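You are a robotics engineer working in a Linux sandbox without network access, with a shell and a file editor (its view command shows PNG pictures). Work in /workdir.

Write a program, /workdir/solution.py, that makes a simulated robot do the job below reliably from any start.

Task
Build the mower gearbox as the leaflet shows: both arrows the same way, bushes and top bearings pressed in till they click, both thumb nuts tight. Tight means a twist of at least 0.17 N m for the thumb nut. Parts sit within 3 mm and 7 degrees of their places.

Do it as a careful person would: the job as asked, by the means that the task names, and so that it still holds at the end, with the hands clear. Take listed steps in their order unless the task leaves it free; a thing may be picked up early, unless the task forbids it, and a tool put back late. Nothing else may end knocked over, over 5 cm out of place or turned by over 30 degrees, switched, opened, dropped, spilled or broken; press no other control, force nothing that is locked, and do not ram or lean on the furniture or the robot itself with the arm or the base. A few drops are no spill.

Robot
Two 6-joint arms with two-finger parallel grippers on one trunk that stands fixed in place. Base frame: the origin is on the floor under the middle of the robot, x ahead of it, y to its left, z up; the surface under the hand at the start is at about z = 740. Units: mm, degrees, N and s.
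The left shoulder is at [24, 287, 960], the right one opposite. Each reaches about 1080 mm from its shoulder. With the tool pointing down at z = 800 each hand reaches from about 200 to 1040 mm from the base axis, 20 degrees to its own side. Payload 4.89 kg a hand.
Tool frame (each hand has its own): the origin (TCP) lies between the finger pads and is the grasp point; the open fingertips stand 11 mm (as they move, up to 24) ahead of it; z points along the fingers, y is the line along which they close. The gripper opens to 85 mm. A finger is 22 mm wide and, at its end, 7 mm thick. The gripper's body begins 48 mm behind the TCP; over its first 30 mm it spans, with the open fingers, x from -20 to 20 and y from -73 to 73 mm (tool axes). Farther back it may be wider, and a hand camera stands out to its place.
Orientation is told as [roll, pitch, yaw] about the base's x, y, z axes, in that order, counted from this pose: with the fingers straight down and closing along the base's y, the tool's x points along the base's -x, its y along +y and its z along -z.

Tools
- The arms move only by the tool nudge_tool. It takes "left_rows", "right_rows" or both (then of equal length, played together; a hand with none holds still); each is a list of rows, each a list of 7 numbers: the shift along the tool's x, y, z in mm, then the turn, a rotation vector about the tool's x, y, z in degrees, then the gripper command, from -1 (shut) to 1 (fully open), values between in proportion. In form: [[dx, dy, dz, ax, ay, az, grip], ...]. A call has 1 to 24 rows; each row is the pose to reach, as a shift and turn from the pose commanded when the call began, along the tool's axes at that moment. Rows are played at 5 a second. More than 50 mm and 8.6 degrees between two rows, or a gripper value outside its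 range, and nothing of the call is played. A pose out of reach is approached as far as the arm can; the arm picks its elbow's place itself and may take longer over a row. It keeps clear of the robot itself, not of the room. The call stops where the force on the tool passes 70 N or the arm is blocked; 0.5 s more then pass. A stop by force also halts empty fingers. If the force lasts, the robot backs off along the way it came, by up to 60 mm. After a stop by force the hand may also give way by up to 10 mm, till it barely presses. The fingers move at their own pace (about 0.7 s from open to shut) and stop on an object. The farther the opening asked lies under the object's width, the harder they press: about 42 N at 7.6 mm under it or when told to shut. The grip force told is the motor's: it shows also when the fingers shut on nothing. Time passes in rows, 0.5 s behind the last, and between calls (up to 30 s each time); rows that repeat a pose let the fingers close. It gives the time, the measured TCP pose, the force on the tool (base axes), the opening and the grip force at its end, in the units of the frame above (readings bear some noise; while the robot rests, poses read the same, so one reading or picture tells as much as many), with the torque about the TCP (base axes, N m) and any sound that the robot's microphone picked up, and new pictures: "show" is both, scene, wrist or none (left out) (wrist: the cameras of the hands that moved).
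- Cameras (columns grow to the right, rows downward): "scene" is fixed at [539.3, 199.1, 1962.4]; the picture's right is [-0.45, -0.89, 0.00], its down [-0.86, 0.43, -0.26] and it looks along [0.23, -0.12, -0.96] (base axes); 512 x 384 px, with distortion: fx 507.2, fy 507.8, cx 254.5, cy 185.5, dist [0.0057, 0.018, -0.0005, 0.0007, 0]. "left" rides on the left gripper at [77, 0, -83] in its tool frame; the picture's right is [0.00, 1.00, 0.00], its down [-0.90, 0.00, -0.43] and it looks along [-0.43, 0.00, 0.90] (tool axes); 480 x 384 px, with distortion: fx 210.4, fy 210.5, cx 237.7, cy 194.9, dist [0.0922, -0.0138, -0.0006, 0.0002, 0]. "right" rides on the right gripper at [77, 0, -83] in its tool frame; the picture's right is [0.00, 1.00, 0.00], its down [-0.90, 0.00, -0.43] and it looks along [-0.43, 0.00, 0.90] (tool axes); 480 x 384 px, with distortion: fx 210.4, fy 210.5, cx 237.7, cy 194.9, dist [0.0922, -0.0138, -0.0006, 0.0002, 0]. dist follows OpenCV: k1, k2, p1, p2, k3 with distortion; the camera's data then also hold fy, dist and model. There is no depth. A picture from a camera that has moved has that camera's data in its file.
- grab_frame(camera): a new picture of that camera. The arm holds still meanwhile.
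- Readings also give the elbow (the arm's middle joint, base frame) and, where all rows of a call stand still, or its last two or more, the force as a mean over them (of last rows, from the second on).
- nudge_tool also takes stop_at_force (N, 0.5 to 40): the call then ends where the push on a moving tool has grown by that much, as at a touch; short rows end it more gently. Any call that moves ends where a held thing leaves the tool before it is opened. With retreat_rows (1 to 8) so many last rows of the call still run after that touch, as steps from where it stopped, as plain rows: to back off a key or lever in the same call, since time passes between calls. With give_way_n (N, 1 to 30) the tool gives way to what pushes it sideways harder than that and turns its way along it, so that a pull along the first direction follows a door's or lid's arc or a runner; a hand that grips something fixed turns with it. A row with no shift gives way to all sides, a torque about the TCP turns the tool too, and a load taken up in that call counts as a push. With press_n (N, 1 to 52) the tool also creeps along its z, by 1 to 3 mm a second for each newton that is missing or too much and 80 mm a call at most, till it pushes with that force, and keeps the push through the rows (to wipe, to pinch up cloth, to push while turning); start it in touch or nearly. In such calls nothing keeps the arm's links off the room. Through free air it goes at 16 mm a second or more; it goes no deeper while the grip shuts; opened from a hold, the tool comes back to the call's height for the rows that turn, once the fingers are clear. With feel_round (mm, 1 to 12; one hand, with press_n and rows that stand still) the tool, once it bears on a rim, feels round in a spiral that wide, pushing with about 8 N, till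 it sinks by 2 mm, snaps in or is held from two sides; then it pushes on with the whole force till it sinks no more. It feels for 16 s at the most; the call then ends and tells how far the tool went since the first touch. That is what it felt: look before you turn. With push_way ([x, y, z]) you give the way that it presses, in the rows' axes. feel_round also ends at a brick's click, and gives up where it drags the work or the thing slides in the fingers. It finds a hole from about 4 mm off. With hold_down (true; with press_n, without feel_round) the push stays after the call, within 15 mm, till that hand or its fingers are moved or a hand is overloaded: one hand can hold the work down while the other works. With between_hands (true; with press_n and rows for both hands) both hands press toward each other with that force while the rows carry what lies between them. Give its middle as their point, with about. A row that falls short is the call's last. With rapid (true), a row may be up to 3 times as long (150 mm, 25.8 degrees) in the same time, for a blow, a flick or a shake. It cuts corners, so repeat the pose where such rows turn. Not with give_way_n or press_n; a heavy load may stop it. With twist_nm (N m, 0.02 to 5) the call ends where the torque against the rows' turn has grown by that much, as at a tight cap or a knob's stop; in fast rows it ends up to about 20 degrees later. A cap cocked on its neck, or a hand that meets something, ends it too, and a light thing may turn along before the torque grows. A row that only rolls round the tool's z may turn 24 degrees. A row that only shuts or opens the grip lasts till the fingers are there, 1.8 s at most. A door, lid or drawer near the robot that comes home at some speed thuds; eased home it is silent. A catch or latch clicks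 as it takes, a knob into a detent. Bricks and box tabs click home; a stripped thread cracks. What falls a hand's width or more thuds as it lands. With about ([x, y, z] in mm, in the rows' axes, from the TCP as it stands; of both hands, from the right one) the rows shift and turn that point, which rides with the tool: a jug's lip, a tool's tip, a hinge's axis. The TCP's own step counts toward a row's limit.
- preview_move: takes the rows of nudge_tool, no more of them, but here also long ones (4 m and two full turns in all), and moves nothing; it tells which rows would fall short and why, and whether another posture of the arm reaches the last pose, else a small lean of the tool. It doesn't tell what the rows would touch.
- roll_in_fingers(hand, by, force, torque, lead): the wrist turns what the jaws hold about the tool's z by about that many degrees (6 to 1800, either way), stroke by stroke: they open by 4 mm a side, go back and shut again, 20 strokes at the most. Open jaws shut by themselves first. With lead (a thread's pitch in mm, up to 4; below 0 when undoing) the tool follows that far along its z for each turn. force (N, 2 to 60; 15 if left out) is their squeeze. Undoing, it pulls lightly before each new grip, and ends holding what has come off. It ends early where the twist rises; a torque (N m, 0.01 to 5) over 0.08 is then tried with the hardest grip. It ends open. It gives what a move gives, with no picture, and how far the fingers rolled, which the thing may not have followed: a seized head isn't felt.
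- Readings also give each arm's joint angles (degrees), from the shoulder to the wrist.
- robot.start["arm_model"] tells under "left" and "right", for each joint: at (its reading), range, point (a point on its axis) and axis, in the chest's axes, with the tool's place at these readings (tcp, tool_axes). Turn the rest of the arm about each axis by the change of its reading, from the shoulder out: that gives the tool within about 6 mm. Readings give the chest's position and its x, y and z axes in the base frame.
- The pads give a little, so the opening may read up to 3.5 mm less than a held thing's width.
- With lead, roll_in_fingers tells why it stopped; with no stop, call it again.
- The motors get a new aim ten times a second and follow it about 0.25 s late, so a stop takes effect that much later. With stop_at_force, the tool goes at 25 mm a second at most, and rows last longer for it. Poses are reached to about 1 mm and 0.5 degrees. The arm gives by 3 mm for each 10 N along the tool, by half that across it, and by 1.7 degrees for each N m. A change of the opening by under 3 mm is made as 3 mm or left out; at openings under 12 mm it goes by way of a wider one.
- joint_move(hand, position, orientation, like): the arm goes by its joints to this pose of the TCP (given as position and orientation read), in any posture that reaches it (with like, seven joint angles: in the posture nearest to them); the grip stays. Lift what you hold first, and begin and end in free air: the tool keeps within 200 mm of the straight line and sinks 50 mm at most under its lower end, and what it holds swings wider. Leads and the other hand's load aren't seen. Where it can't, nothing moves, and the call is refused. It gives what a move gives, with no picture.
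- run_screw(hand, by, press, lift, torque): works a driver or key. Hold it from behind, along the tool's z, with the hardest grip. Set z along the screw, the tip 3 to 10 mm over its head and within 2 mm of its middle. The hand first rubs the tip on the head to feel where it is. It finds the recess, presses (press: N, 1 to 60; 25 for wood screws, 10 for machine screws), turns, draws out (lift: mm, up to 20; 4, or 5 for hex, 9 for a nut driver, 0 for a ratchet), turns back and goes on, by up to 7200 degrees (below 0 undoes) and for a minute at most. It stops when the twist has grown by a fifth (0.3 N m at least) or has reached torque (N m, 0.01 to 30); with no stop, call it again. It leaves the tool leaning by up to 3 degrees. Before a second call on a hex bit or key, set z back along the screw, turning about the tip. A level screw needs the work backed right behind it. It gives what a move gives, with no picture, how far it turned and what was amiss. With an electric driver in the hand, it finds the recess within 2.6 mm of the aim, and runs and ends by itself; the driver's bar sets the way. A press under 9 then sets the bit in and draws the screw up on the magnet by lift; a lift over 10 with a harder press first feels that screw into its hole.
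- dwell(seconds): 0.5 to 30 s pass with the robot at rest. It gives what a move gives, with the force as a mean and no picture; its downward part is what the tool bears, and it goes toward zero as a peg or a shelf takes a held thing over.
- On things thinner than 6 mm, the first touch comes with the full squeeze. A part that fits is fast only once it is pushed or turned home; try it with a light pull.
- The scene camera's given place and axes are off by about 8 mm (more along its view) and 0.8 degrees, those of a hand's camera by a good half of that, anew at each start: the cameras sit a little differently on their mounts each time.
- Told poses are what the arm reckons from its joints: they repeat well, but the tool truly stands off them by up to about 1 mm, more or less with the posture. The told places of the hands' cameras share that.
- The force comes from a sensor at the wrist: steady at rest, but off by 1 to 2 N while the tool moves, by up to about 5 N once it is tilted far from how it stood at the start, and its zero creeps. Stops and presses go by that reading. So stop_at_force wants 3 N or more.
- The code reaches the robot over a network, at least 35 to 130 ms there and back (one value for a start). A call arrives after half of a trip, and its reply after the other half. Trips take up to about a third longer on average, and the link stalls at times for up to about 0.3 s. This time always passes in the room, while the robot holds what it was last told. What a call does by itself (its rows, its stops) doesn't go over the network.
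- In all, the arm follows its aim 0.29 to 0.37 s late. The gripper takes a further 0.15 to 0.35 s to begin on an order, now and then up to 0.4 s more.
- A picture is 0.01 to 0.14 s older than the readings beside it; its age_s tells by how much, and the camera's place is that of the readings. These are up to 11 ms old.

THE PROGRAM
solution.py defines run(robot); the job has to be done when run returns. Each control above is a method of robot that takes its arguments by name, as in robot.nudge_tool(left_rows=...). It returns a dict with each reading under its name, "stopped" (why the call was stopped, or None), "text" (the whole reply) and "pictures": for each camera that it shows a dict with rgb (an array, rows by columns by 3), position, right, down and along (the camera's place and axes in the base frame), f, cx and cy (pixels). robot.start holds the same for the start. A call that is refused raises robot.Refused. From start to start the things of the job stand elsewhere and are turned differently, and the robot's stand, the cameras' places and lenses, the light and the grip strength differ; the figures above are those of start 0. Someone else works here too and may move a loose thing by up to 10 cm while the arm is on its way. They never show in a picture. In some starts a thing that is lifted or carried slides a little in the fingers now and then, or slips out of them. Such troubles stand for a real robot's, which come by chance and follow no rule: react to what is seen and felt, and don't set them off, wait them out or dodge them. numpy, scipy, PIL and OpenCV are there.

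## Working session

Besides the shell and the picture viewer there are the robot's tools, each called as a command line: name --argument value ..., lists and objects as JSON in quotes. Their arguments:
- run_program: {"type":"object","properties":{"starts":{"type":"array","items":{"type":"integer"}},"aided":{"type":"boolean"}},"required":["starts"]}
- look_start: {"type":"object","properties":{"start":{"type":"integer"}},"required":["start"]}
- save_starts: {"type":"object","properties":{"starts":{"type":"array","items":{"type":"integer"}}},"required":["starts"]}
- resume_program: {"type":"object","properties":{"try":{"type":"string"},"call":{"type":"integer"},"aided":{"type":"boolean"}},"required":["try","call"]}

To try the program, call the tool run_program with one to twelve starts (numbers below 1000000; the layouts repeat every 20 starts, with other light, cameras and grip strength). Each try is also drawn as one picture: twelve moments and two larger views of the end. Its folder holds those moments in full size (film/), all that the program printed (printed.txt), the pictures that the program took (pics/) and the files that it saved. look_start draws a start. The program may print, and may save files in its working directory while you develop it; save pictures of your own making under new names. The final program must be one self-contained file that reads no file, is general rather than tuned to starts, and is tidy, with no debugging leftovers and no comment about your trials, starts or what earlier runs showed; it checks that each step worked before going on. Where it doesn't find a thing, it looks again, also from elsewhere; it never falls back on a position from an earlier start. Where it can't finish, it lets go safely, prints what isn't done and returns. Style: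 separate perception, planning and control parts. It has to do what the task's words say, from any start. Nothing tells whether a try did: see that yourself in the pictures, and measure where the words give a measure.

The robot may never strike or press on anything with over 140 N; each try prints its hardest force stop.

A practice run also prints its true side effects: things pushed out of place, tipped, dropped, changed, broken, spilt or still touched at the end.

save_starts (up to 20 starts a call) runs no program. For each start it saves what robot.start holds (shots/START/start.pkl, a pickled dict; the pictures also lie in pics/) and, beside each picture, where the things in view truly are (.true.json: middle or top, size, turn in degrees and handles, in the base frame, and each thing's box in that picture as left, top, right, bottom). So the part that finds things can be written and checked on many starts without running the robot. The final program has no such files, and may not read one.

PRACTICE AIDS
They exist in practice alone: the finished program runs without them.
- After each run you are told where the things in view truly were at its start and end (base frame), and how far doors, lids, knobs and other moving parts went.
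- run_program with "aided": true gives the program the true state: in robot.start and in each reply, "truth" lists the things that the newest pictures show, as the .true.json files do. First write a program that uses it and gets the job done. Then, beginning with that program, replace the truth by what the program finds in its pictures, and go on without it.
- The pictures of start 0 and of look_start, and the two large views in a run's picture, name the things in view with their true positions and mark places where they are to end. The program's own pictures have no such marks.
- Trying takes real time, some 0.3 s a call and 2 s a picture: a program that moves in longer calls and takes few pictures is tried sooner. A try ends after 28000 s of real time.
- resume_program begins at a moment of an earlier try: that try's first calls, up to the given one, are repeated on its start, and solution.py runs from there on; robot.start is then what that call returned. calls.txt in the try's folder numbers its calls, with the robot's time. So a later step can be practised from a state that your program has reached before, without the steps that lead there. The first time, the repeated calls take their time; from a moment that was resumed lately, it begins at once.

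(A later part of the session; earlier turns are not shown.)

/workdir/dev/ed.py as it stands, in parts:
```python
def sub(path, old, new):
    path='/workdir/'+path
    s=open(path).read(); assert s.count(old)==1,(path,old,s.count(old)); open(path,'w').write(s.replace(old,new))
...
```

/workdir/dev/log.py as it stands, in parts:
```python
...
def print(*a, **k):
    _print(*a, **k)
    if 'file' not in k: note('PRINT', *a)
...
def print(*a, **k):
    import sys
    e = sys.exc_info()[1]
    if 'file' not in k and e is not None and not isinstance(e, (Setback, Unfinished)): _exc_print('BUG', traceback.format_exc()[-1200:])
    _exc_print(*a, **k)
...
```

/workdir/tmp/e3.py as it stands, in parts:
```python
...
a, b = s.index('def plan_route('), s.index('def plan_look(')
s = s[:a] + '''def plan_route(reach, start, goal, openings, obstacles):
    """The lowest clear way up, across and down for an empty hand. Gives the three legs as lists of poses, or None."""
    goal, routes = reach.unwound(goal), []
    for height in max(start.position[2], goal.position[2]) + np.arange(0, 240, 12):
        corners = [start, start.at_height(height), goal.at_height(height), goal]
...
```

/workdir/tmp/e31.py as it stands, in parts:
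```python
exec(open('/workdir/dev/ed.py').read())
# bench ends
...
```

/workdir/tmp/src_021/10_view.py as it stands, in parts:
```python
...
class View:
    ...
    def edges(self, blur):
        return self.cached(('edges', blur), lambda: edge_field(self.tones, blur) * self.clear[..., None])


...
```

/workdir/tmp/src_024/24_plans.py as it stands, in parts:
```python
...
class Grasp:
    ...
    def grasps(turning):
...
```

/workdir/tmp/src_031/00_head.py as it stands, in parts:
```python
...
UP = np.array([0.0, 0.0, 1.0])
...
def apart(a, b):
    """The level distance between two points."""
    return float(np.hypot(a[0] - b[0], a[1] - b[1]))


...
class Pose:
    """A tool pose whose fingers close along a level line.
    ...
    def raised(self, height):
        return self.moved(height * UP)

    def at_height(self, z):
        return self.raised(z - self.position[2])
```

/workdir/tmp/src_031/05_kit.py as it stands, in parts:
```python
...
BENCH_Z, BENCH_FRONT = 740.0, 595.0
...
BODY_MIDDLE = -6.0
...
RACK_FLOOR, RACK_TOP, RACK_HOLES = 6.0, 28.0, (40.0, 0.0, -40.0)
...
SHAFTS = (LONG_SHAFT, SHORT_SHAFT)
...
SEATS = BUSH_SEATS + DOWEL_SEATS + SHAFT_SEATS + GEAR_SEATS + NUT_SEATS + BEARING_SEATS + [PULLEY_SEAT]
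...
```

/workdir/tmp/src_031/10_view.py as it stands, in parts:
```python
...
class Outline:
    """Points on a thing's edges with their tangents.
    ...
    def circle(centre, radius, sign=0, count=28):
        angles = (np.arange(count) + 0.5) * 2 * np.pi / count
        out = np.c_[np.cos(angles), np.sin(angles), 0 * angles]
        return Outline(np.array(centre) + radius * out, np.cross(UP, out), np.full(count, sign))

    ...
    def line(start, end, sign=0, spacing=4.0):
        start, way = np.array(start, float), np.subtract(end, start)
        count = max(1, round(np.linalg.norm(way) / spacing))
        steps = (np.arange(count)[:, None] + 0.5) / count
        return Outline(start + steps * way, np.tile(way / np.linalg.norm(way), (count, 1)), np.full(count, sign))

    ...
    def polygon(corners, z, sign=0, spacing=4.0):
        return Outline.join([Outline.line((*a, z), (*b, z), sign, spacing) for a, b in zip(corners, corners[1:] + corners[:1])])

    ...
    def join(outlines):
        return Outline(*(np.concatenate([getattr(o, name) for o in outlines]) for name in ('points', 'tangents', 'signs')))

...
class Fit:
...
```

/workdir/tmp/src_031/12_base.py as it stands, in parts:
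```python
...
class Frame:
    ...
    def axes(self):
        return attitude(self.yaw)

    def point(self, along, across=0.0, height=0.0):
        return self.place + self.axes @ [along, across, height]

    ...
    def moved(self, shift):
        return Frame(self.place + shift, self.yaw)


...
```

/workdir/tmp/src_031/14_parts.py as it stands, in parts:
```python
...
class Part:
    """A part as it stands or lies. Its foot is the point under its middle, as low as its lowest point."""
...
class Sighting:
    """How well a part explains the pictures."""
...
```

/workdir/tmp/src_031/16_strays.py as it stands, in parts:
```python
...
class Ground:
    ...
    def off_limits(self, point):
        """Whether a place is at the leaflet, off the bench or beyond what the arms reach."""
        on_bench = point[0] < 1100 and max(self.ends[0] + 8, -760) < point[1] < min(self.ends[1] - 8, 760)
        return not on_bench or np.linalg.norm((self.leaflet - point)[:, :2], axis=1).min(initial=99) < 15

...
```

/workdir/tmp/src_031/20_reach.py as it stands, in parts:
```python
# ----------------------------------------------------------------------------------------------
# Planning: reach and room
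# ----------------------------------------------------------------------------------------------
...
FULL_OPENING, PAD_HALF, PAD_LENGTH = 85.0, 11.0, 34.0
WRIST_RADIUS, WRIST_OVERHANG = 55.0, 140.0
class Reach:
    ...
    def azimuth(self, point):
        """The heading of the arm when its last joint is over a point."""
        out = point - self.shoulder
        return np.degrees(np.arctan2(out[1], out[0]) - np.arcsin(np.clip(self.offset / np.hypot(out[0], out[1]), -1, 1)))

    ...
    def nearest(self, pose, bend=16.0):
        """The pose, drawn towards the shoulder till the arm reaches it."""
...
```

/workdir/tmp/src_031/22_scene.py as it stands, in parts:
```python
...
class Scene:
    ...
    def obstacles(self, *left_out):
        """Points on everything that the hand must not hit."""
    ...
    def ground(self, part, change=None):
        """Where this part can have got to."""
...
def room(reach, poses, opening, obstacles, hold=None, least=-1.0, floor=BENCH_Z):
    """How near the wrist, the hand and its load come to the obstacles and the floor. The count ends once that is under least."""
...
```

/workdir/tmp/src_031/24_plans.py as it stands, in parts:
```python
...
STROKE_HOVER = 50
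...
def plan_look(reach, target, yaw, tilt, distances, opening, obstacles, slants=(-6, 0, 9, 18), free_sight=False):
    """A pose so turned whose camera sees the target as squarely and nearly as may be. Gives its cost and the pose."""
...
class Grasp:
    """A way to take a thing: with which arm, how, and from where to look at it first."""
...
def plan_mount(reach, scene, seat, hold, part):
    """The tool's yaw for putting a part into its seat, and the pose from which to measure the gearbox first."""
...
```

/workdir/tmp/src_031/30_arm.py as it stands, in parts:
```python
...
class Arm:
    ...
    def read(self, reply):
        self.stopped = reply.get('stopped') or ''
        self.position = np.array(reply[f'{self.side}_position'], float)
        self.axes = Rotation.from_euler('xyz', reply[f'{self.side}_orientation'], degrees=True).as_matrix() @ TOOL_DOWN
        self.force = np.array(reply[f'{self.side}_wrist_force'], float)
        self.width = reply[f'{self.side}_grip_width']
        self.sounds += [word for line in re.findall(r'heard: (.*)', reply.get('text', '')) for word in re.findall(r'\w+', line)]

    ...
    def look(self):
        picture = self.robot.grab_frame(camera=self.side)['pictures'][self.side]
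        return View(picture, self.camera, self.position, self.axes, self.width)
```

```bash
cd /workdir; cat src/10_view.py; sed -n '/^def greyness/,$p' src/12_base.py; sed -n '1,/^class Chart/p' src/12_base.py
```

```text
# ----------------------------------------------------------------------------------------------
# Perception: pictures and outlines
# ----------------------------------------------------------------------------------------------

def fingertip_lead(opening):
    """How far the fingertips stand ahead of the TCP."""
    return float(np.interp(opening, [0, 12, 21, 32, 42.5, 53, 64, 75, 85], [24.1, 24.4, 24.3, 23.7, 22.5, 20.7, 18.1, 14.9, 11.0]))


def hand_boxes(opening):
    """The hand as boxes (x, y and z spans in the tool frame); the last three lie behind the camera."""
    tip, gap = fingertip_lead(opening), opening / 2
    finger = [((-11, 11), (gap, gap + 7.5), (tip - 7, tip)),
              ((-11, 11), (gap, gap + 13.5), (tip - 38, tip - 7)),
              ((-19, 19), (gap, gap + 32), (tip - 56, tip - 38)),
              ((-20, 20), (14, max(gap + 32, 66)), (-90, tip - 56))]
    mirrored = [(x, (-y[1], -y[0]), z) for x, y, z in finger]
    return finger + mirrored + [((-20, 20), (-26, 26), (-100, -48)), ((60, 98), (-14, 14), (-118, -76)),
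                                ((-58, -28), (-20, 20), (-118, -78)), ((-40, 40), (-40, 40), (-200, -98))]


class Camera:
    """A hand camera with what has been learnt about it: its true mount and its colour cast."""

    def __init__(self):
        self.error = np.zeros(6)
        self.wood = np.zeros(2)
        self.told_mounts = []

    def told_mount(self):
        places, axes = zip(*self.told_mounts)
        return np.mean(places, 0), Rotation.from_matrix(np.array(axes)).mean().as_matrix()


class View:
    """One picture of a hand camera, with the pose of the tool that carried it."""

    def __init__(self, picture, camera, tool_place, tool_axes, opening):
        self.camera, self.opening = camera, opening
        self.rgb = np.asarray(picture['rgb'])
        self.told_place = np.array(picture['position'], float)
        self.told_axes = Rotation.from_matrix(np.array([picture['right'], picture['down'], picture['along']]).T).as_matrix()
        self.focus = np.array([picture['f'], picture.get('fy', picture['f'])])
        self.centre = np.array([picture['cx'], picture['cy']])
        self.lens = np.array(picture.get('dist', np.zeros(5)), float)
        camera.told_mounts.append((tool_axes.T @ (self.told_place - tool_place), tool_axes.T @ self.told_axes))
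        place, axes = camera.told_mount()
        self.tool_axes = self.told_axes @ axes.T
        self.tool_place = self.told_place - self.tool_axes @ place
        self.mount(camera.error)

    def mount(self, error):
        """Sets the camera off its told pose by a shift and a turn in its own axes."""
        self.eye = self.told_place + self.told_axes @ error[:3]
        self.axes = self.told_axes @ Rotation.from_rotvec(error[3:], degrees=True).as_matrix()

    def project(self, points):
        local = (points - self.eye) @ self.axes
        depth = np.maximum(local[..., 2], 1.0)
        x, y = np.clip(local[..., 0] / depth, -1.6, 1.6), np.clip(local[..., 1] / depth, -1.6, 1.6)
        k1, k2, p1, p2, k3 = self.lens
        r = x * x + y * y
        gain = 1 + r * (k1 + r * (k2 + r * k3)) + 2 * (p1 * y + p2 * x)
        return np.stack([x * gain + p2 * r, y * gain + p1 * r], -1) * self.focus + self.centre

    def on_level(self, pixels, z):
        """Where the rays through these pixels meet the level z."""
        matrix = np.array([[self.focus[0], 0, self.centre[0]], [0, self.focus[1], self.centre[1]], [0, 0, 1]])
        flat = cv2.undistortPoints(np.asarray(pixels, float).reshape(-1, 1, 2), matrix, self.lens)[:, 0]
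        rays = np.c_[flat, np.ones(len(flat))] @ self.axes.T
        return self.eye + rays * ((z - self.eye[2]) / np.minimum(rays[:, 2], -1e-3))[:, None]

    @staticmethod
    def sample(image, pixels, method=cv2.INTER_LINEAR):
        flat = pixels.reshape(-1, 2).astype(np.float32)
        width = min(len(flat) + 1, 4096)
        grid = np.concatenate([flat, np.zeros((width - len(flat) % width, 2), np.float32)]).reshape(-1, width, 2)
        values = cv2.remap(image, grid, None, method).reshape(-1, *image.shape[2:])
        return values[:len(flat)].reshape(*pixels.shape[:-1], *image.shape[2:])

    def tones(self):
        """The picture on a scale where equal steps are about equally visible."""
        return np.log(self.rgb.astype(np.float32) + 25)

    @cached_property
    def smooth(self):
        return cv2.GaussianBlur(self.rgb, (0, 0), 0.7)

    def hues(self, pixels):
        """How much redder and how much bluer than the bench's wood the picture is at these pixels."""
        logs = np.log(self.sample(self.smooth, pixels).astype(np.float32) + 6)
        return logs[..., ::2] - logs[..., 1:2] - self.camera.wood

    @cached_property
    def mask(self):
        """255 where the picture shows neither the hand nor its own border."""
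        mask = np.zeros(self.rgb.shape[:2], np.uint8)
        mask[5:-3, 3:-3] = 255
        for box in hand_boxes(self.opening)[:-3]:
            corners = np.array(list(itertools.product(*box))) @ self.tool_axes.T + self.tool_place
            cv2.fillConvexPoly(mask, cv2.convexHull(np.round(self.project(corners)).astype(np.int32)), 0)
        return cv2.erode(mask, np.ones((3, 3), np.uint8))

    def clear(self, pixels):
        return self.sample(self.mask, pixels) > 230

    def sees(self, points):
        return self.clear(self.project(points))


@lru_cache(maxsize=46)
def picture_edges(view, blur):
    """A picture's edge field, in thousandths to save memory."""
    return (1000 * edge_field(view.tones(), blur) * (view.mask > 0)[..., None]).astype(np.int16)


def edge_field(tones, blur):
    """Per pixel, the way towards the brighter side and the doubled angle across any edge of colour."""
    smooth = cv2.GaussianBlur(tones, (0, 0), blur)
    gx, gy = (cv2.Scharr(smooth, -1, *order) / 32 for order in ((1, 0), (0, 1)))
    faint = (0.03 / np.hypot(blur, 0.7)) ** 2
    xx, xy, yy = (gx * gx).mean(2), (gx * gy).mean(2), (gy * gy).mean(2)
    gx, gy = gx.mean(2), gy.mean(2)
    size, energy = np.sqrt(gx * gx + gy * gy + faint), xx + yy + faint
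    return np.dstack([gx / size, gy / size, (xx - yy) / energy, 2 * xy / energy]).astype(np.float32)


@dataclass
class Outline:
    """Points on a thing's edges with their tangents.

    Sign 1 means that the tangent's right side is the brighter one, -1 the darker one, 0 either.
    """
    points: np.ndarray
    tangents: np.ndarray
    signs: np.ndarray

    @staticmethod
    def circle(centre, radius, sign=0, count=28):
        angles = (np.arange(count) + 0.5) * 2 * np.pi / count
        out = np.c_[np.cos(angles), np.sin(angles), 0 * angles]
        return Outline(np.array(centre) + radius * out, np.cross(UP, out), np.full(count, sign))

    @staticmethod
    def line(start, end, sign=0, spacing=4.0):
        start, way = np.array(start, float), np.subtract(end, start)
        count = max(1, round(np.linalg.norm(way) / spacing))
        steps = (np.arange(count)[:, None] + 0.5) / count
        return Outline(start + steps * way, np.tile(way / np.linalg.norm(way), (count, 1)), np.full(count, sign))

    @staticmethod
    def polygon(corners, z, sign=0, spacing=4.0):
        return Outline.join([Outline.line((*a, z), (*b, z), sign, spacing) for a, b in zip(corners, corners[1:] + corners[:1])])

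    @staticmethod
    def join(outlines):
        return Outline(*(np.concatenate([getattr(o, name) for o in outlines]) for name in ('points', 'tangents', 'signs')))

    def only(self, chosen):
        return Outline(self.points[chosen], self.tangents[chosen], self.signs[chosen])

    def placed(self, place, axes=np.eye(3)):
        return Outline(self.points @ axes.T + place, self.tangents @ axes.T, self.signs)

    def in_picture(self, view):
        """The outline's pixels, and their unit normals towards the tangents' right side."""
        pixels = view.project(self.points)
        along = view.project(self.points + 0.1 * self.tangents) - pixels
        return pixels, np.c_[-along[:, 1], along[:, 0]] / np.maximum(np.linalg.norm(along, axis=1, keepdims=True), 1e-9)


def match(view, outline, shifts, blur):
    """For each shift of the outline, the sum of its points' agreement with the picture's edges (each up to 1)."""
    _, normals = outline.in_picture(view)
    nx, ny = normals.T
    either = outline.signs == 0
    weights = np.c_[nx * outline.signs, ny * outline.signs, (nx * nx - ny * ny) * either, 2 * nx * ny * either]
    pixels = view.project(outline.points + np.asarray(shifts)[:, None])
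    return view.sample(picture_edges(view, blur), pixels).reshape(len(pixels), -1) @ weights.ravel() / 1000


def level_grid(half, step):
    """Level shifts that fill a square."""
    line = np.arange(-round(half / step), round(half / step) + 1) * step
    return np.stack(np.broadcast_arrays(line[:, None], line[None], 0.0), -1).reshape(-1, 3)


def trace(view, outline, reach):
    """Finds the picture's edges next to an outline: their pixels, their normals and which were found."""
    pixels, normals = outline.in_picture(view)
    steps = np.arange(-reach - 1.75, reach + 1.8, 0.25)
    profile = view.sample(view.rgb.astype(np.float32), pixels[:, None] + steps[:, None] * normals[:, None], cv2.INTER_CUBIC)
    slope = 4 * gaussian_filter1d(profile, 2.0, axis=1, order=1, mode='nearest')[:, 6:-6]
    signs = outline.signs[:, None]
    strength = np.where(signs == 0, np.sqrt((slope ** 2).mean(2)), slope.mean(2) * signs)
    peaks = (strength[:, 1:-1] >= strength[:, :-2]) & (strength[:, 1:-1] >= strength[:, 2:])
    best = (peaks * strength[:, 1:-1] * np.exp(-0.5 * (steps[7:-7] / reach) ** 2)).argmax(1)
    rows = np.arange(len(best))
    before, top, after = (strength[rows, best + k] for k in range(3))
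    offset = steps[7:-7][best] + 0.125 * (before - after) / np.minimum(before - 2 * top + after, -1e-6)
    found = peaks[rows, best] & (top > 3.5) & view.clear(pixels)
    return pixels + np.where(found, offset, 0)[:, None] * normals, normals, found


@dataclass
class Fit:
    values: np.ndarray
    share: float
    count: int
    doubt: np.ndarray


def fit_outline(views, outline_for, pose_of, start, slack, reaches=(2.0, 1.25)):
    """Moves an outline onto the edges of pictures.

    outline_for(view, values) gives the thing's visible outline in its own frame, pose_of(values) its place
    and axes, and slack how far each value may be off its start. The fit tells which share of the outline lies on edges.
    """
    start = values = np.array(start, float)
    for reach in reaches:
        traced, visible = [], 0
        for view in views:
            outline = outline_for(view, values)
            placed = outline.placed(*pose_of(values))
            pixels, normals, found = trace(view, placed, reach)
            traced.append((view, outline.points[found], pixels[found], normals[found]))
            visible += view.sees(placed.points).sum()

        def misses(trial):
            place, axes = pose_of(trial)
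            off = [((view.project(points @ axes.T + place) - pixels) * normals).sum(1) for view, points, pixels, normals in traced]
            return np.concatenate(off + [0.3 * (trial - start) / slack])

        result = least_squares(misses, values, loss=soft_loss(len(start)), f_scale=0.3 * reach, x_scale='jac', max_nfev=15)
        values = result.x
    hits = int((np.abs(result.fun[:-len(start)]) < 0.6).sum())
    doubt = 0.3 * np.sqrt(np.diag(np.linalg.pinv(result.jac.T @ result.jac)))
    return Fit(values, hits / max(visible, 1), hits, doubt)


def soft_loss(plain):
    """A loss that shrugs off stray edges, but is a plain square for the last terms."""
    def loss(squares):
        rho = np.array([np.log1p(squares), 1 / (1 + squares), np.zeros_like(squares)])
        rho[0, -plain:], rho[1, -plain:] = squares[-plain:], 1
        return rho
    return loss


def greyness(hues):
    return np.clip((hues[..., 1] - 0.17) / 0.2, 0, 1)


def shine(hues):
    """Like greyness, but it takes in steel that mirrors some of the wood."""
    return np.clip((hues[..., 1] - 0.05) / 0.3, 0, 1)


def redness(hues):
    return np.clip((hues[..., 0] - 0.25) / 0.2, 0, 1)


def learn_wood(views):
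    """Takes the commonest hue of a camera's pictures of the bench as that of the wood."""
    camera = views[0].camera
    hues = np.concatenate([view.hues(np.argwhere(view.mask.T)[::7]) for view in views]) + camera.wood
    warmth = hues[:, 0] - hues[:, 1]
    camera.wood = np.median(hues[warmth > 0.6 * np.percentile(warmth, 75)], 0)


def best_views(views, point, count):
    """The views that show a point most squarely."""
    seeing = [view for view in views if view.sees(point + level_grid(40, 20)).mean() > 0.5]
    return sorted(seeing, key=lambda view: apart(view.eye, point))[:count]


def find_body(views, outline_from, tint, level, half_size, heights=(0.0,)):
    """Searches pictures of the bench for the base or the cover, by colour first and then by its edges."""
    found = []
    for middle, yaw in Chart(views, tint, BENCH_Z + level).oblongs(*half_size):
        for view, turn in itertools.product(best_views(views, middle, 2), (yaw, yaw + 180)):
            guess = Frame(middle - BODY_MIDDLE * heading(turn), turn)
            found.append(locate_body([view], outline_from, guess, 20.0, 6.0, heights))
        if any(fit.share > 0.6 for _, fit in found):
            break
    found = [(frame, fit) for frame, fit in found if fit.share > 0.45 and fit.count > 70]
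    return max(found, key=lambda pair: pair[1].count)[0] if found else None


def calibrate(views, guess):
    """Finds a camera's true mount from pictures of the bare base. Gives the base's frame, or None."""
    camera = views[0].camera
    frames = [locate_body([view], base_outline, guess, 25.0, 4.0, (-12.0, -6.0, 0.0, 6.0, 12.0)) for view in views]
    good = [(view, frame) for view, (frame, fit) in zip(views, frames) if fit.share > 0.45 and fit.count > 60]
    if len(good) < 4:
        return None
    values = np.r_[camera.error, guess.place[:2], guess.yaw]
    for reach in (2.0, 1.5, 1.25):
        traced = []
        for view, frame in good:
            outline = base_outline(frame.local(view.eye))
            pixels, normals, found = trace(view, outline.placed(frame.place, frame.axes), reach)
            traced.append((view, outline.points[found], pixels[found], normals[found]))

        def misses(trial):
            place, axes = np.r_[trial[6:8], BENCH_Z], attitude(trial[8])
            off = []
            for view, points, pixels, normals in traced:
                view.mount(trial[:6])
                off.append(((view.project(points @ axes.T + place) - pixels) * normals).sum(1))
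            return off

        values = least_squares(lambda trial: np.concatenate(misses(trial)), values, loss='cauchy', f_scale=0.3 * reach, x_scale='jac').x
        errors = [np.median(np.abs(off)) for off in misses(values)]
        base = Frame(np.r_[values[6:8], BENCH_Z], values[8])
        good = [(view, base) for view, _ in good]
    agreed = np.median(errors) < 0.6
    if agreed:
        camera.error = values[:6]
    for view in views:
        view.mount(camera.error)
    return base if agreed else None


# ----------------------------------------------------------------------------------------------
# Perception: the base, the cover and the cameras' mounts
# ----------------------------------------------------------------------------------------------

@dataclass(frozen=True)
class Frame:
    """The place and heading of a thing that stands level."""
    place: np.ndarray
    yaw: float

    @cached_property
    def axes(self):
        return attitude(self.yaw)

    def point(self, along, across=0.0, height=0.0):
        return self.place + self.axes @ [along, across, height]

    def local(self, points):
        return (points - self.place) @ self.axes

    def world(self, points):
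        return points @ self.axes.T + self.place

    def moved(self, shift):
        return Frame(self.place + shift, self.yaw)


def beside(points, frame, half):
    """The level distance of points from the oblong of the base or the cover."""
    return np.linalg.norm(np.maximum(np.abs(frame.local(points)[..., :2] - [BODY_MIDDLE, 0]) - half, 0), axis=-1)


def level_pose(values):
    return values[:3], attitude(values[3])


def arrow_outline(tail, across, z, sign):
    corners = [(0, -2.5), (17, -2.5), (17, -6.2), (30, 0), (17, 6.2), (17, 2.5), (0, 2.5)]
    return Outline.polygon([(tail + x, across + y) for x, y in corners], z, sign, 3.0)


def straight_sides(half_length, half_width, corner, z, spacing=5.0):
    """The straight stretches round a rounded rectangle about the body's middle, counter-clockwise."""
    a, b, m = half_length, half_width, BODY_MIDDLE
    ends = [((m - a + corner, -b), (m + a - corner, -b)), ((m + a, corner - b), (m + a, b - corner)),
            ((m + a - corner, b), (m - a + corner, b)), ((m - a, b - corner), (m - a, corner - b))]
    return Outline.join([Outline.line((*p, z), (*q, z), 0, spacing) for p, q in ends])


def facing_away(outline, eye):
    """The stretches of a counter-clockwise top edge whose side wall the eye cannot see."""
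    return outline.only((np.cross(outline.tangents, UP) * (eye - outline.points)).sum(1) < 0)


def hidden_by_block(points, eye, half_width, top):
    """Which points lie behind the gearbox's body, if that is so wide and reaches up to top."""
    heights = np.linspace(points[:, 2] + 0.5, top, 8)
    on_ray = points + ((heights - points[:, 2]) / (eye[2] - points[:, 2]))[..., None] * (eye - points)
    corner = np.maximum(np.abs(on_ray[..., :2] - [BODY_MIDDLE, 0]) - [106 - 22, half_width - 22], 0)
    return (np.linalg.norm(corner, axis=-1) < 23).any(0) & (points[:, 2] < top - 1)


def open_holes(z, shaft_radius, stud_radius, taken):
    return ([Outline.circle((x, 0, z), shaft_radius, 1) for x in HOLES if x not in taken]
            + [Outline.circle((x, 0, z), stud_radius, 1, 20) for x in STUDS if x not in taken])


def base_outline(eye, taken=(), covered=False):
    """The base's edges as seen from eye, in its own frame, without the holes that are taken."""
    dots = [Outline.circle((BODY_MIDDLE + x, y, FLANGE_TOP), 3.25, 1, 14) for x in (-112.2, 112.2) for y in (-39.1, 39.1)]
    edges = dots + [facing_away(straight_sides(122, 50, 16, FLANGE_TOP), eye)]
    if not covered:
        edges += [arrow_outline(28.3, 24.0, DECK_TOP, 1)] + open_holes(DECK_TOP, 7.8, 6.25, taken)
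    outline = Outline.join(edges)
    return outline.only(~hidden_by_block(outline.points, eye, 40, DECK_TOP + covered * COVER_SHOULDER))


def cover_outline(eye, taken=()):
    """The cover's edges as seen from eye, in its own frame, without the holes that are taken."""
    edges = [straight_sides(106, 21, 16, COVER_TOP), facing_away(straight_sides(106, 40, 30, COVER_SHOULDER), eye),
             arrow_outline(29.0, 30.3, COVER_SHOULDER, -1)]
    outline = Outline.join(edges + open_holes(COVER_TOP, 9.3, 5.4, taken))
    return outline.only(~hidden_by_block(outline.points, eye, 21, COVER_TOP))


def locate_body(views, outline_from, guess, spread=4.0, swing=2.0, heights=(0.0,)):
    """Finds the base or the cover within so many mm and degrees of a guess. Gives its frame and the fit."""
    for blur, step, turn in ((2.5, 2.5, 2.0), (1.0, 1.0, 0.7)):
        shifts, trials = level_grid(spread, step), []
        for height, yaw in itertools.product(heights, guess.yaw + turn * np.arange(-round(swing / turn), round(swing / turn) + 1)):
            frame = Frame(guess.place + height * UP, yaw)
            scores = sum(match(view, outline_from(frame.local(view.eye)).placed(frame.place, frame.axes), shifts, blur) for view in views)
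            trials.append((scores.max(), Frame(frame.place + shifts[scores.argmax()], yaw)))
        guess = max(trials, key=lambda trial: trial[0])[1]
        spread, swing, heights = min(spread, 3.0), min(swing, 1.4), (0.0,) if len(heights) == 1 else (-2.0, 0.0, 2.0)
    fit = fit_outline(views, lambda view, _: outline_from(guess.local(view.eye)), level_pose,
                      [*guess.place, guess.yaw], [5, 5, 1 if len(heights) == 1 else 5, 5])
    return Frame(fit.values[:3], fit.values[3]), fit


def track_body(view, outline_from, guess):
    """Measures the base or the cover that should be about at the guess. Gives its frame, or None."""
    fits = []
    for spread, swing in ((1.0, 0.5), (4.0, 2.0), (25.0, 12.0)):
        fits.append(locate_body([view], outline_from, guess, spread, swing))
        if fits[-1][1].share > 0.6:
            break
    frame, fit = max(fits, key=lambda pair: pair[1].share)
    return Frame(np.r_[frame.place[:2], guess.place[2]], frame.yaw) if fit.share > 0.48 and fit.count > 50 else None


class Chart:
```

```bash
cd /workdir; cat src/*.py > tmp/final.py; python3 - <<'EOF'
import ast,re,collections
s=open('/workdir/tmp/final.py').read(); t=ast.parse(s)
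words=collections.Counter(re.findall(r'[A-Za-z_]\w*',s))
names=set()
for n in ast.walk(t):
    if isinstance(n,(ast.FunctionDef,ast.ClassDef)): names.add(n.name)
    if isinstance(n,ast.Name) and isinstance(n.ctx,ast.Store): names.add(n.id)
    if isinstance(n,ast.Attribute) and isinstance(n.ctx,ast.Store): names.add(n.attr)
    if isinstance(n,ast.alias): names.add((n.asname or n.name).split('.')[0])
print('once:',[n for n in names if words[n]==1])
for f in ast.walk(t):
    if isinstance(f,ast.FunctionDef):
        loads={n.id for n in ast.walk(f) if isinstance(n,ast.Name) and isinstance(n.ctx,ast.Load)}
        un=[a.arg for a in f.args.args if a.arg not in loads and a.arg!='self' and not a.arg.startswith('_')]
        st={n.id for n in ast.walk(f) if isinstance(n,ast.Name) and isinstance(n.ctx,ast.Store)}-loads-{'_'}
        if un or st: print(f.name,un,st)
print(len(s.splitlines()), max(map(len,s.splitlines())), sum(len(l)>150 for l in s.splitlines()))
EOF
python3 -m pyflakes tmp/final.py 2>&1 | head; grep -n "open(\|pickle\|truth\|trial\|start 0\|debug" tmp/final.py
```

```text
once: ['run']
2635 162 11
python3.13: No module named pyflakes
400:        def misses(trial):
401:            place, axes = pose_of(trial)
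403:            return np.concatenate(off + [0.3 * (trial - start) / slack])
509:        shifts, trials = level_grid(spread, step), []
513:            trials.append((scores.max(), Frame(frame.place + shifts[scores.argmax()], yaw)))
514:        guess = max(trials, key=lambda trial: trial[0])[1]
636:        def misses(trial):
637:            place, axes = np.r_[trial[6:8], BENCH_Z], attitude(trial[8])
640:                view.mount(trial[:6])
644:        values = least_squares(lambda trial: np.concatenate(misses(trial)), values, loss='cauchy', f_scale=0.3 * reach, x_scale='jac').x
1065:        trials = [Part(kind, part.middle - kind.depth(part.tilt + tilt) * UP, part.yaw + yaw, part.tilt + tilt) for yaw, tilt in np.multiply(turns, angle * step)]
1067:        best = max((weigh(views, trial, shifts, 0.8) for trial in trials), key=lambda sighting: sighting.score)
```

```bash
cd /workdir; grep -n "\.doubt\b" src/*.py dev/log.py; awk 'length>145 {print FILENAME":"FNR": "$0}' src/*.py; head -3 src/22_scene.py; tail -c 50 src/40_job.py | od -c | tail -3
```

```text
src/14_parts.py:146:     return Sighting(replace(part, foot=part.foot + shifts[sums.argmax()]), sums.max() / max(visible, 1), (sums.max() - 0.42 * visible) / len(views))
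src/14_parts.py:199:     return Outline.join([Outline.polygon([(-a, -b), (a, -b), (a, b), (-a, b)], RACK_TOP)] + [Outline.circle((x, 0, RACK_TOP), 6.3, count=12) for x in RACK_HOLES])
src/14_parts.py:241:     count, labels, stats, _ = cv2.connectedComponentsWithStats(cv2.morphologyEx(paper.astype(np.uint8), cv2.MORPH_OPEN, np.ones((3, 3), np.uint8)))
src/16_strays.py:54:         return not (at_stud or self.off_limits(part.foot)) and all(np.linalg.norm((part.middle - other.middle) * level) > 9 for other in self.others)
src/16_strays.py:86:     return np.array([np.concatenate([Outline.circle((0, 0, z), radius, count=20).points for z in (bottom, top)]) for bottom, top, radius in tiers])
src/16_strays.py:140:         trials = [Part(kind, part.middle - kind.depth(part.tilt + tilt) * UP, part.yaw + yaw, part.tilt + tilt) for yaw, tilt in np.multiply(turns, angle * step)]
src/16_strays.py:162:     specks = [speck for speck in specks if not ground.off_limits(speck) and all(apart(speck, other.foot) > other.kind.radius for other in ground.others)]
src/22_scene.py:101:         points = replace(self, loose=[], suspected=[], leaflet=None, felt=[], filled=[seat for seat in self.filled if seat.kind not in SHAFTS]).obstacles()
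src/22_scene.py:102:         perches = [Part(part.kind, self.base.point(seat.along, 0, height)) for seat in SEATS if seat.kind is part.kind and seat not in self.filled
src/22_scene.py:228:     scores = np.minimum(gripped, 12) + 0.2 * (np.minimum(before, 4) + np.minimum(after, 3)) - 0.03 * np.linalg.norm(middles - (lead - 8) * UP, axis=1)
src/22_scene.py:253:         gap = min(gap, np.linalg.norm(near[:, None] - joints, axis=2).min(initial=1e3) - WRIST_RADIUS, joints[:, 2].min() - WRIST_RADIUS - BENCH_Z)
src/24_plans.py:31:     needed = np.array([next((z for z in levels if room(reach, [reach.nearest(pose.at_height(z))], hold.width, obstacles, hold, floor=BENCH_Z + 18) >= 14), np.nan)
src/24_plans.py:60:         look = plan_look(arm.reach, target, arm.reach.azimuth(target) + turn, tilt, distances, FULL_OPENING, obstacles, slants=slants, free_sight=close)
src/24_plans.py:137:             yield replace(hold, middle=hold.middle + Pose(UP, 0.0, tilt).axes[2] * (hold.tips - 1.8)), part.yaw + askew, 0.0, abs(tilt) + 60 * sin
src/24_plans.py:192:         start = next((start for start in itertools.takewhile(arm.reach.holds, starts) if len(backs) == 1 or room(arm.reach, [start], 0, own, floor=0) >= 4), None)
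src/24_plans.py:195:             poses = [start] + line(start, start.moved(shift), 8) + [end.raised(rise) for end in (start, start.moved(shift)) for rise in (15, 30, STROKE_HOVER)]
src/24_plans.py:241:         return not hold.lean or all(best_with_room(takers, laid, square_grasps(replace(laid, yaw=yaw + off), True), obstacles, (12.0,)) for off in (0, -15, 15))
src/24_plans.py:295:                 grasps.append(Grasp((look[0] if look else 40) + 0.3 * abs(along - BODY_MIDDLE) + 3 * max(12 - gap, 0), arm, hold, yaw, look and look[1], along))
src/40_job.py:121:             grasps = {part: plan_grasp(self.arms, part, holds, scene.obstacles(part), lambda arm, hold: plan_mount(arm.reach, scene, seat, hold, part))
def line(start, goal, step, turn=8.0):
    """Evenly spaced poses from just after start up to goal."""
    shift, swing, lean = goal.position - start.position, goal.yaw - start.yaw, goal.tilt - start.tilt
0000040  \n                   j   o   b   .   f   i   n   i   s   h   (
0000060   )  \n
0000062
```

```bash
cd /workdir; cat > tmp/e32.py <<'EOF'
exec(open('/workdir/dev/ed.py').read())
import re
sub(V, "    count: int\n    doubt: np.ndarray\n", "    count: int\n")
sub(V, "    doubt = 0.3 * np.sqrt(np.diag(np.linalg.pinv(result.jac.T @ result.jac)))\n    return Fit(values, hits / max(visible, 1), hits, doubt)", "    return Fit(values, hits / max(visible, 1), hits)")
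sub(V, "class Fit:\n", 'class Fit:\n    """The fitted values, and the share and number of an outline\'s points that lie on edges."""\n')
sub(P, "    return Sighting(replace(part, foot=part.foot + shifts[sums.argmax()]), sums.max() / max(visible, 1), (sums.max() - 0.42 * visible) / len(views))",
       "    shifted = replace(part, foot=part.foot + shifts[sums.argmax()])\n    return Sighting(shifted, sums.max() / max(visible, 1), (sums.max() - 0.42 * visible) / len(views))")
sub(P, "    return Outline.join([Outline.polygon([(-a, -b), (a, -b), (a, b), (-a, b)], RACK_TOP)] + [Outline.circle((x, 0, RACK_TOP), 6.3, count=12) for x in RACK_HOLES])",
       "    holes = [Outline.circle((x, 0, RACK_TOP), 6.3, count=12) for x in RACK_HOLES]\n    return Outline.join([Outline.polygon([(-a, -b), (a, -b), (a, b), (-a, b)], RACK_TOP)] + holes)")
sub(P, "    count, labels, stats, _ = cv2.connectedComponentsWithStats(cv2.morphologyEx(paper.astype(np.uint8), cv2.MORPH_OPEN, np.ones((3, 3), np.uint8)))",
       "    paper = cv2.morphologyEx(paper.astype(np.uint8), cv2.MORPH_OPEN, np.ones((3, 3), np.uint8))\n    count, labels, stats, _ = cv2.connectedComponentsWithStats(paper)")
sub(S, "        return not (at_stud or self.off_limits(part.foot)) and all(np.linalg.norm((part.middle - other.middle) * level) > 9 for other in self.others)",
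       "        alone = all(np.linalg.norm((part.middle - other.middle) * level) > 9 for other in self.others)\n        return alone and not (at_stud or self.off_limits(part.foot))")
sub(S, "for z in (bottom, top)]) for bottom, top, radius in tiers])", "for z in (bottom, top)])\n                     for bottom, top, radius in tiers])")
sub(S, "part.yaw + yaw, part.tilt + tilt) for yaw, tilt in np.multiply(turns, angle * step)]", "part.yaw + yaw, part.tilt + tilt)\n                  for yaw, tilt in np.multiply(turns, angle * step)]")
sub(S, "if not ground.off_limits(speck) and all(apart(speck", "if not ground.off_limits(speck)\n              and all(apart(speck")
sub(C, "        points = replace(self, loose=[], suspected=[], leaflet=None, felt=[], filled=[seat for seat in self.filled if seat.kind not in SHAFTS]).obstacles()",
       "        broad = [seat for seat in self.filled if seat.kind not in SHAFTS]\n        points = replace(self, loose=[], suspected=[], leaflet=None, felt=[], filled=broad).obstacles()")
sub(C, "        perches = [Part(part.kind, self.base.point(seat.along, 0, height)) for seat in SEATS if seat.kind is part.kind and seat not in self.filled\n                   for height in np.arange(seat.height, seat.height + 13, 2.0)]",
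       "        seats = [seat for seat in SEATS if seat.kind is part.kind and seat not in self.filled]\n        perches = [Part(part.kind, self.base.point(seat.along, 0, seat.height + rise)) for seat in seats for rise in range(0, 13, 2)]")
sub(C, " + np.minimum(after, 3)) - 0.03 * np.linalg.norm(middles - (lead - 8) * UP, axis=1)", " + np.minimum(after, 3))\n    scores -= 0.03 * np.linalg.norm(middles - (lead - 8) * UP, axis=1)")
sub(C, "        gap = min(gap, np.linalg.norm(near[:, None] - joints, axis=2).min(initial=1e3) - WRIST_RADIUS, joints[:, 2].min() - WRIST_RADIUS - BENCH_Z)",
       "        nearest = np.linalg.norm(near[:, None] - joints, axis=2).min(initial=joints[:, 2].min() - BENCH_Z)\n        gap = min(gap, nearest - WRIST_RADIUS)")
sub(L, """    needed = np.array([next((z for z in levels if room(reach, [reach.nearest(pose.at_height(z))], hold.width, obstacles, hold, floor=BENCH_Z + 18) >= 14), np.nan)
                       for pose in track])
""", """
    def clear(pose):
        return room(reach, [reach.nearest(pose)], hold.width, obstacles, hold, floor=BENCH_Z + 18) >= 14

    needed = np.array([next((z for z in levels if clear(pose.at_height(z))), np.nan) for pose in track])
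""")
sub(L, "        look = plan_look(arm.reach, target, arm.reach.azimuth(target) + turn, tilt, distances, FULL_OPENING, obstacles, slants=slants, free_sight=close)",
       "        yaw = arm.reach.azimuth(target) + turn\n        look = plan_look(arm.reach, target, yaw, tilt, distances, FULL_OPENING, obstacles, slants=slants, free_sight=close)")
sub(L, "            yield replace(hold, middle=hold.middle + Pose(UP, 0.0, tilt).axes[2] * (hold.tips - 1.8)), part.yaw + askew, 0.0, abs(tilt) + 60 * sin",
       "            lowered = replace(hold, middle=hold.middle + Pose(UP, 0.0, tilt).axes[2] * (hold.tips - 1.8))\n            yield lowered, part.yaw + askew, 0.0, abs(tilt) + 60 * sin")
sub(L, "starts) if len(backs) == 1 or room(", "starts)\n                      if len(backs) == 1 or room(")
sub(L, "            poses = [start] + line(start, start.moved(shift), 8) + [end.raised(rise) for end in (start, start.moved(shift)) for rise in (15, 30, STROKE_HOVER)]",
       "            ends = start, start.moved(shift)\n            poses = [start] + line(*ends, 8) + [end.raised(rise) for end in ends for rise in (15, 30, STROKE_HOVER)]")
sub(L, "obstacles, (12.0,)) for off in (0, -15, 15))", "obstacles, (12.0,))\n                                    for off in (0, -15, 15))")
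sub(L, "                grasps.append(Grasp((look[0] if look else 40) + 0.3 * abs(along - BODY_MIDDLE) + 3 * max(12 - gap, 0), arm, hold, yaw, look and look[1], along))",
       "                cost = (look[0] if look else 40) + 0.3 * abs(along - BODY_MIDDLE) + 3 * max(12 - gap, 0)\n                grasps.append(Grasp(cost, arm, hold, yaw, look and look[1], along))")
sub(J, "scene.obstacles(part), lambda arm, hold: plan_mount(arm.reach, scene, seat, hold, part))", "scene.obstacles(part),\n                                       lambda arm, hold: plan_mount(arm.reach, scene, seat, hold, part))")
bar='# '+'-'*94+'\n'
sub(C, "def line(start, goal, step, turn=8.0):", bar+"# Planning: what stands on the bench, and how things are held\n"+bar+"\ndef line(start, goal, step, turn=8.0):")
sub(H, "# Planning: reach and room", "# Planning: reach")
for f in (V,B,S):
    s=open('/workdir/'+f).read(); s=re.sub(r'\btrials\b','options',s); s=re.sub(r'\btrial\b','option',s); open('/workdir/'+f,'w').write(s)
EOF
python3 tmp/e32.py; grep -n "option" src/10_view.py src/12_base.py src/16_strays.py | cut -c1-170; sed -i 's/^                  for yaw, tilt in np.multiply/                   for yaw, tilt in np.multiply/' src/16_strays.py; cat src/*.py | awk 'length>145' | wc -l; timeout 300 python3 dev/mock.py 10 13 2>&1 | cut -c1-200; grep -n "doubt" dev/log.py
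```

```text
src/10_view.py:229:        def misses(option):
src/10_view.py:230:            place, axes = pose_of(option)
src/10_view.py:232:            return np.concatenate(off + [0.3 * (option - start) / slack])
src/12_base.py:89:        shifts, options = level_grid(spread, step), []
src/12_base.py:93:            options.append((scores.max(), Frame(frame.place + shifts[scores.argmax()], yaw)))
src/12_base.py:94:        guess = max(options, key=lambda option: option[0])[1]
src/12_base.py:216:        def misses(option):
src/12_base.py:217:            place, axes = np.r_[option[6:8], BENCH_Z], attitude(option[8])
src/12_base.py:220:                view.mount(option[:6])
src/12_base.py:224:        values = least_squares(lambda option: np.concatenate(misses(option)), values, loss='cauchy', f_scale=0.3 * reach, x_scale='jac').x
src/16_strays.py:142:        options = [Part(kind, part.middle - kind.depth(part.tilt + tilt) * UP, part.yaw + yaw, part.tilt + tilt)
src/16_strays.py:145:        best = max((weigh(views, option, shifts, 0.8) for option in options), key=lambda sighting: sighting.score)
0
== 10 The gearbox is built.
   r12* r22* l80[-80 -40] l22 l22 l22 l12 r12/-10 l10 l10 l10 l18 l22/-10 l22 l22 l42/-32[-80  50] l42 r23 r23 r24 r24 r24 r22 clock 1047 cpu 15
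== 13 The gearbox is built.
   l22* l80[-30  30] l22 l22 l22/-28* l22 l12 r12/-28* r12 l10 l10 l10 l18 l22 l22 l22 r42 r23 l23/-10* l23 l24 l24 r24 r22 clock 1078 cpu 12
```

```bash
cd /workdir; cat src/*.py > solution.py; python3 -m py_compile solution.py; rm -rf tmp/src_032; cp -r src tmp/src_032; md5sum solution.py; df -h /workdir | tail -1
```

```text
0faeef47b72f8d9ccfa97dc6086fe8f7  solution.py
/dev/vda        252G   11G   71G  13% /
```

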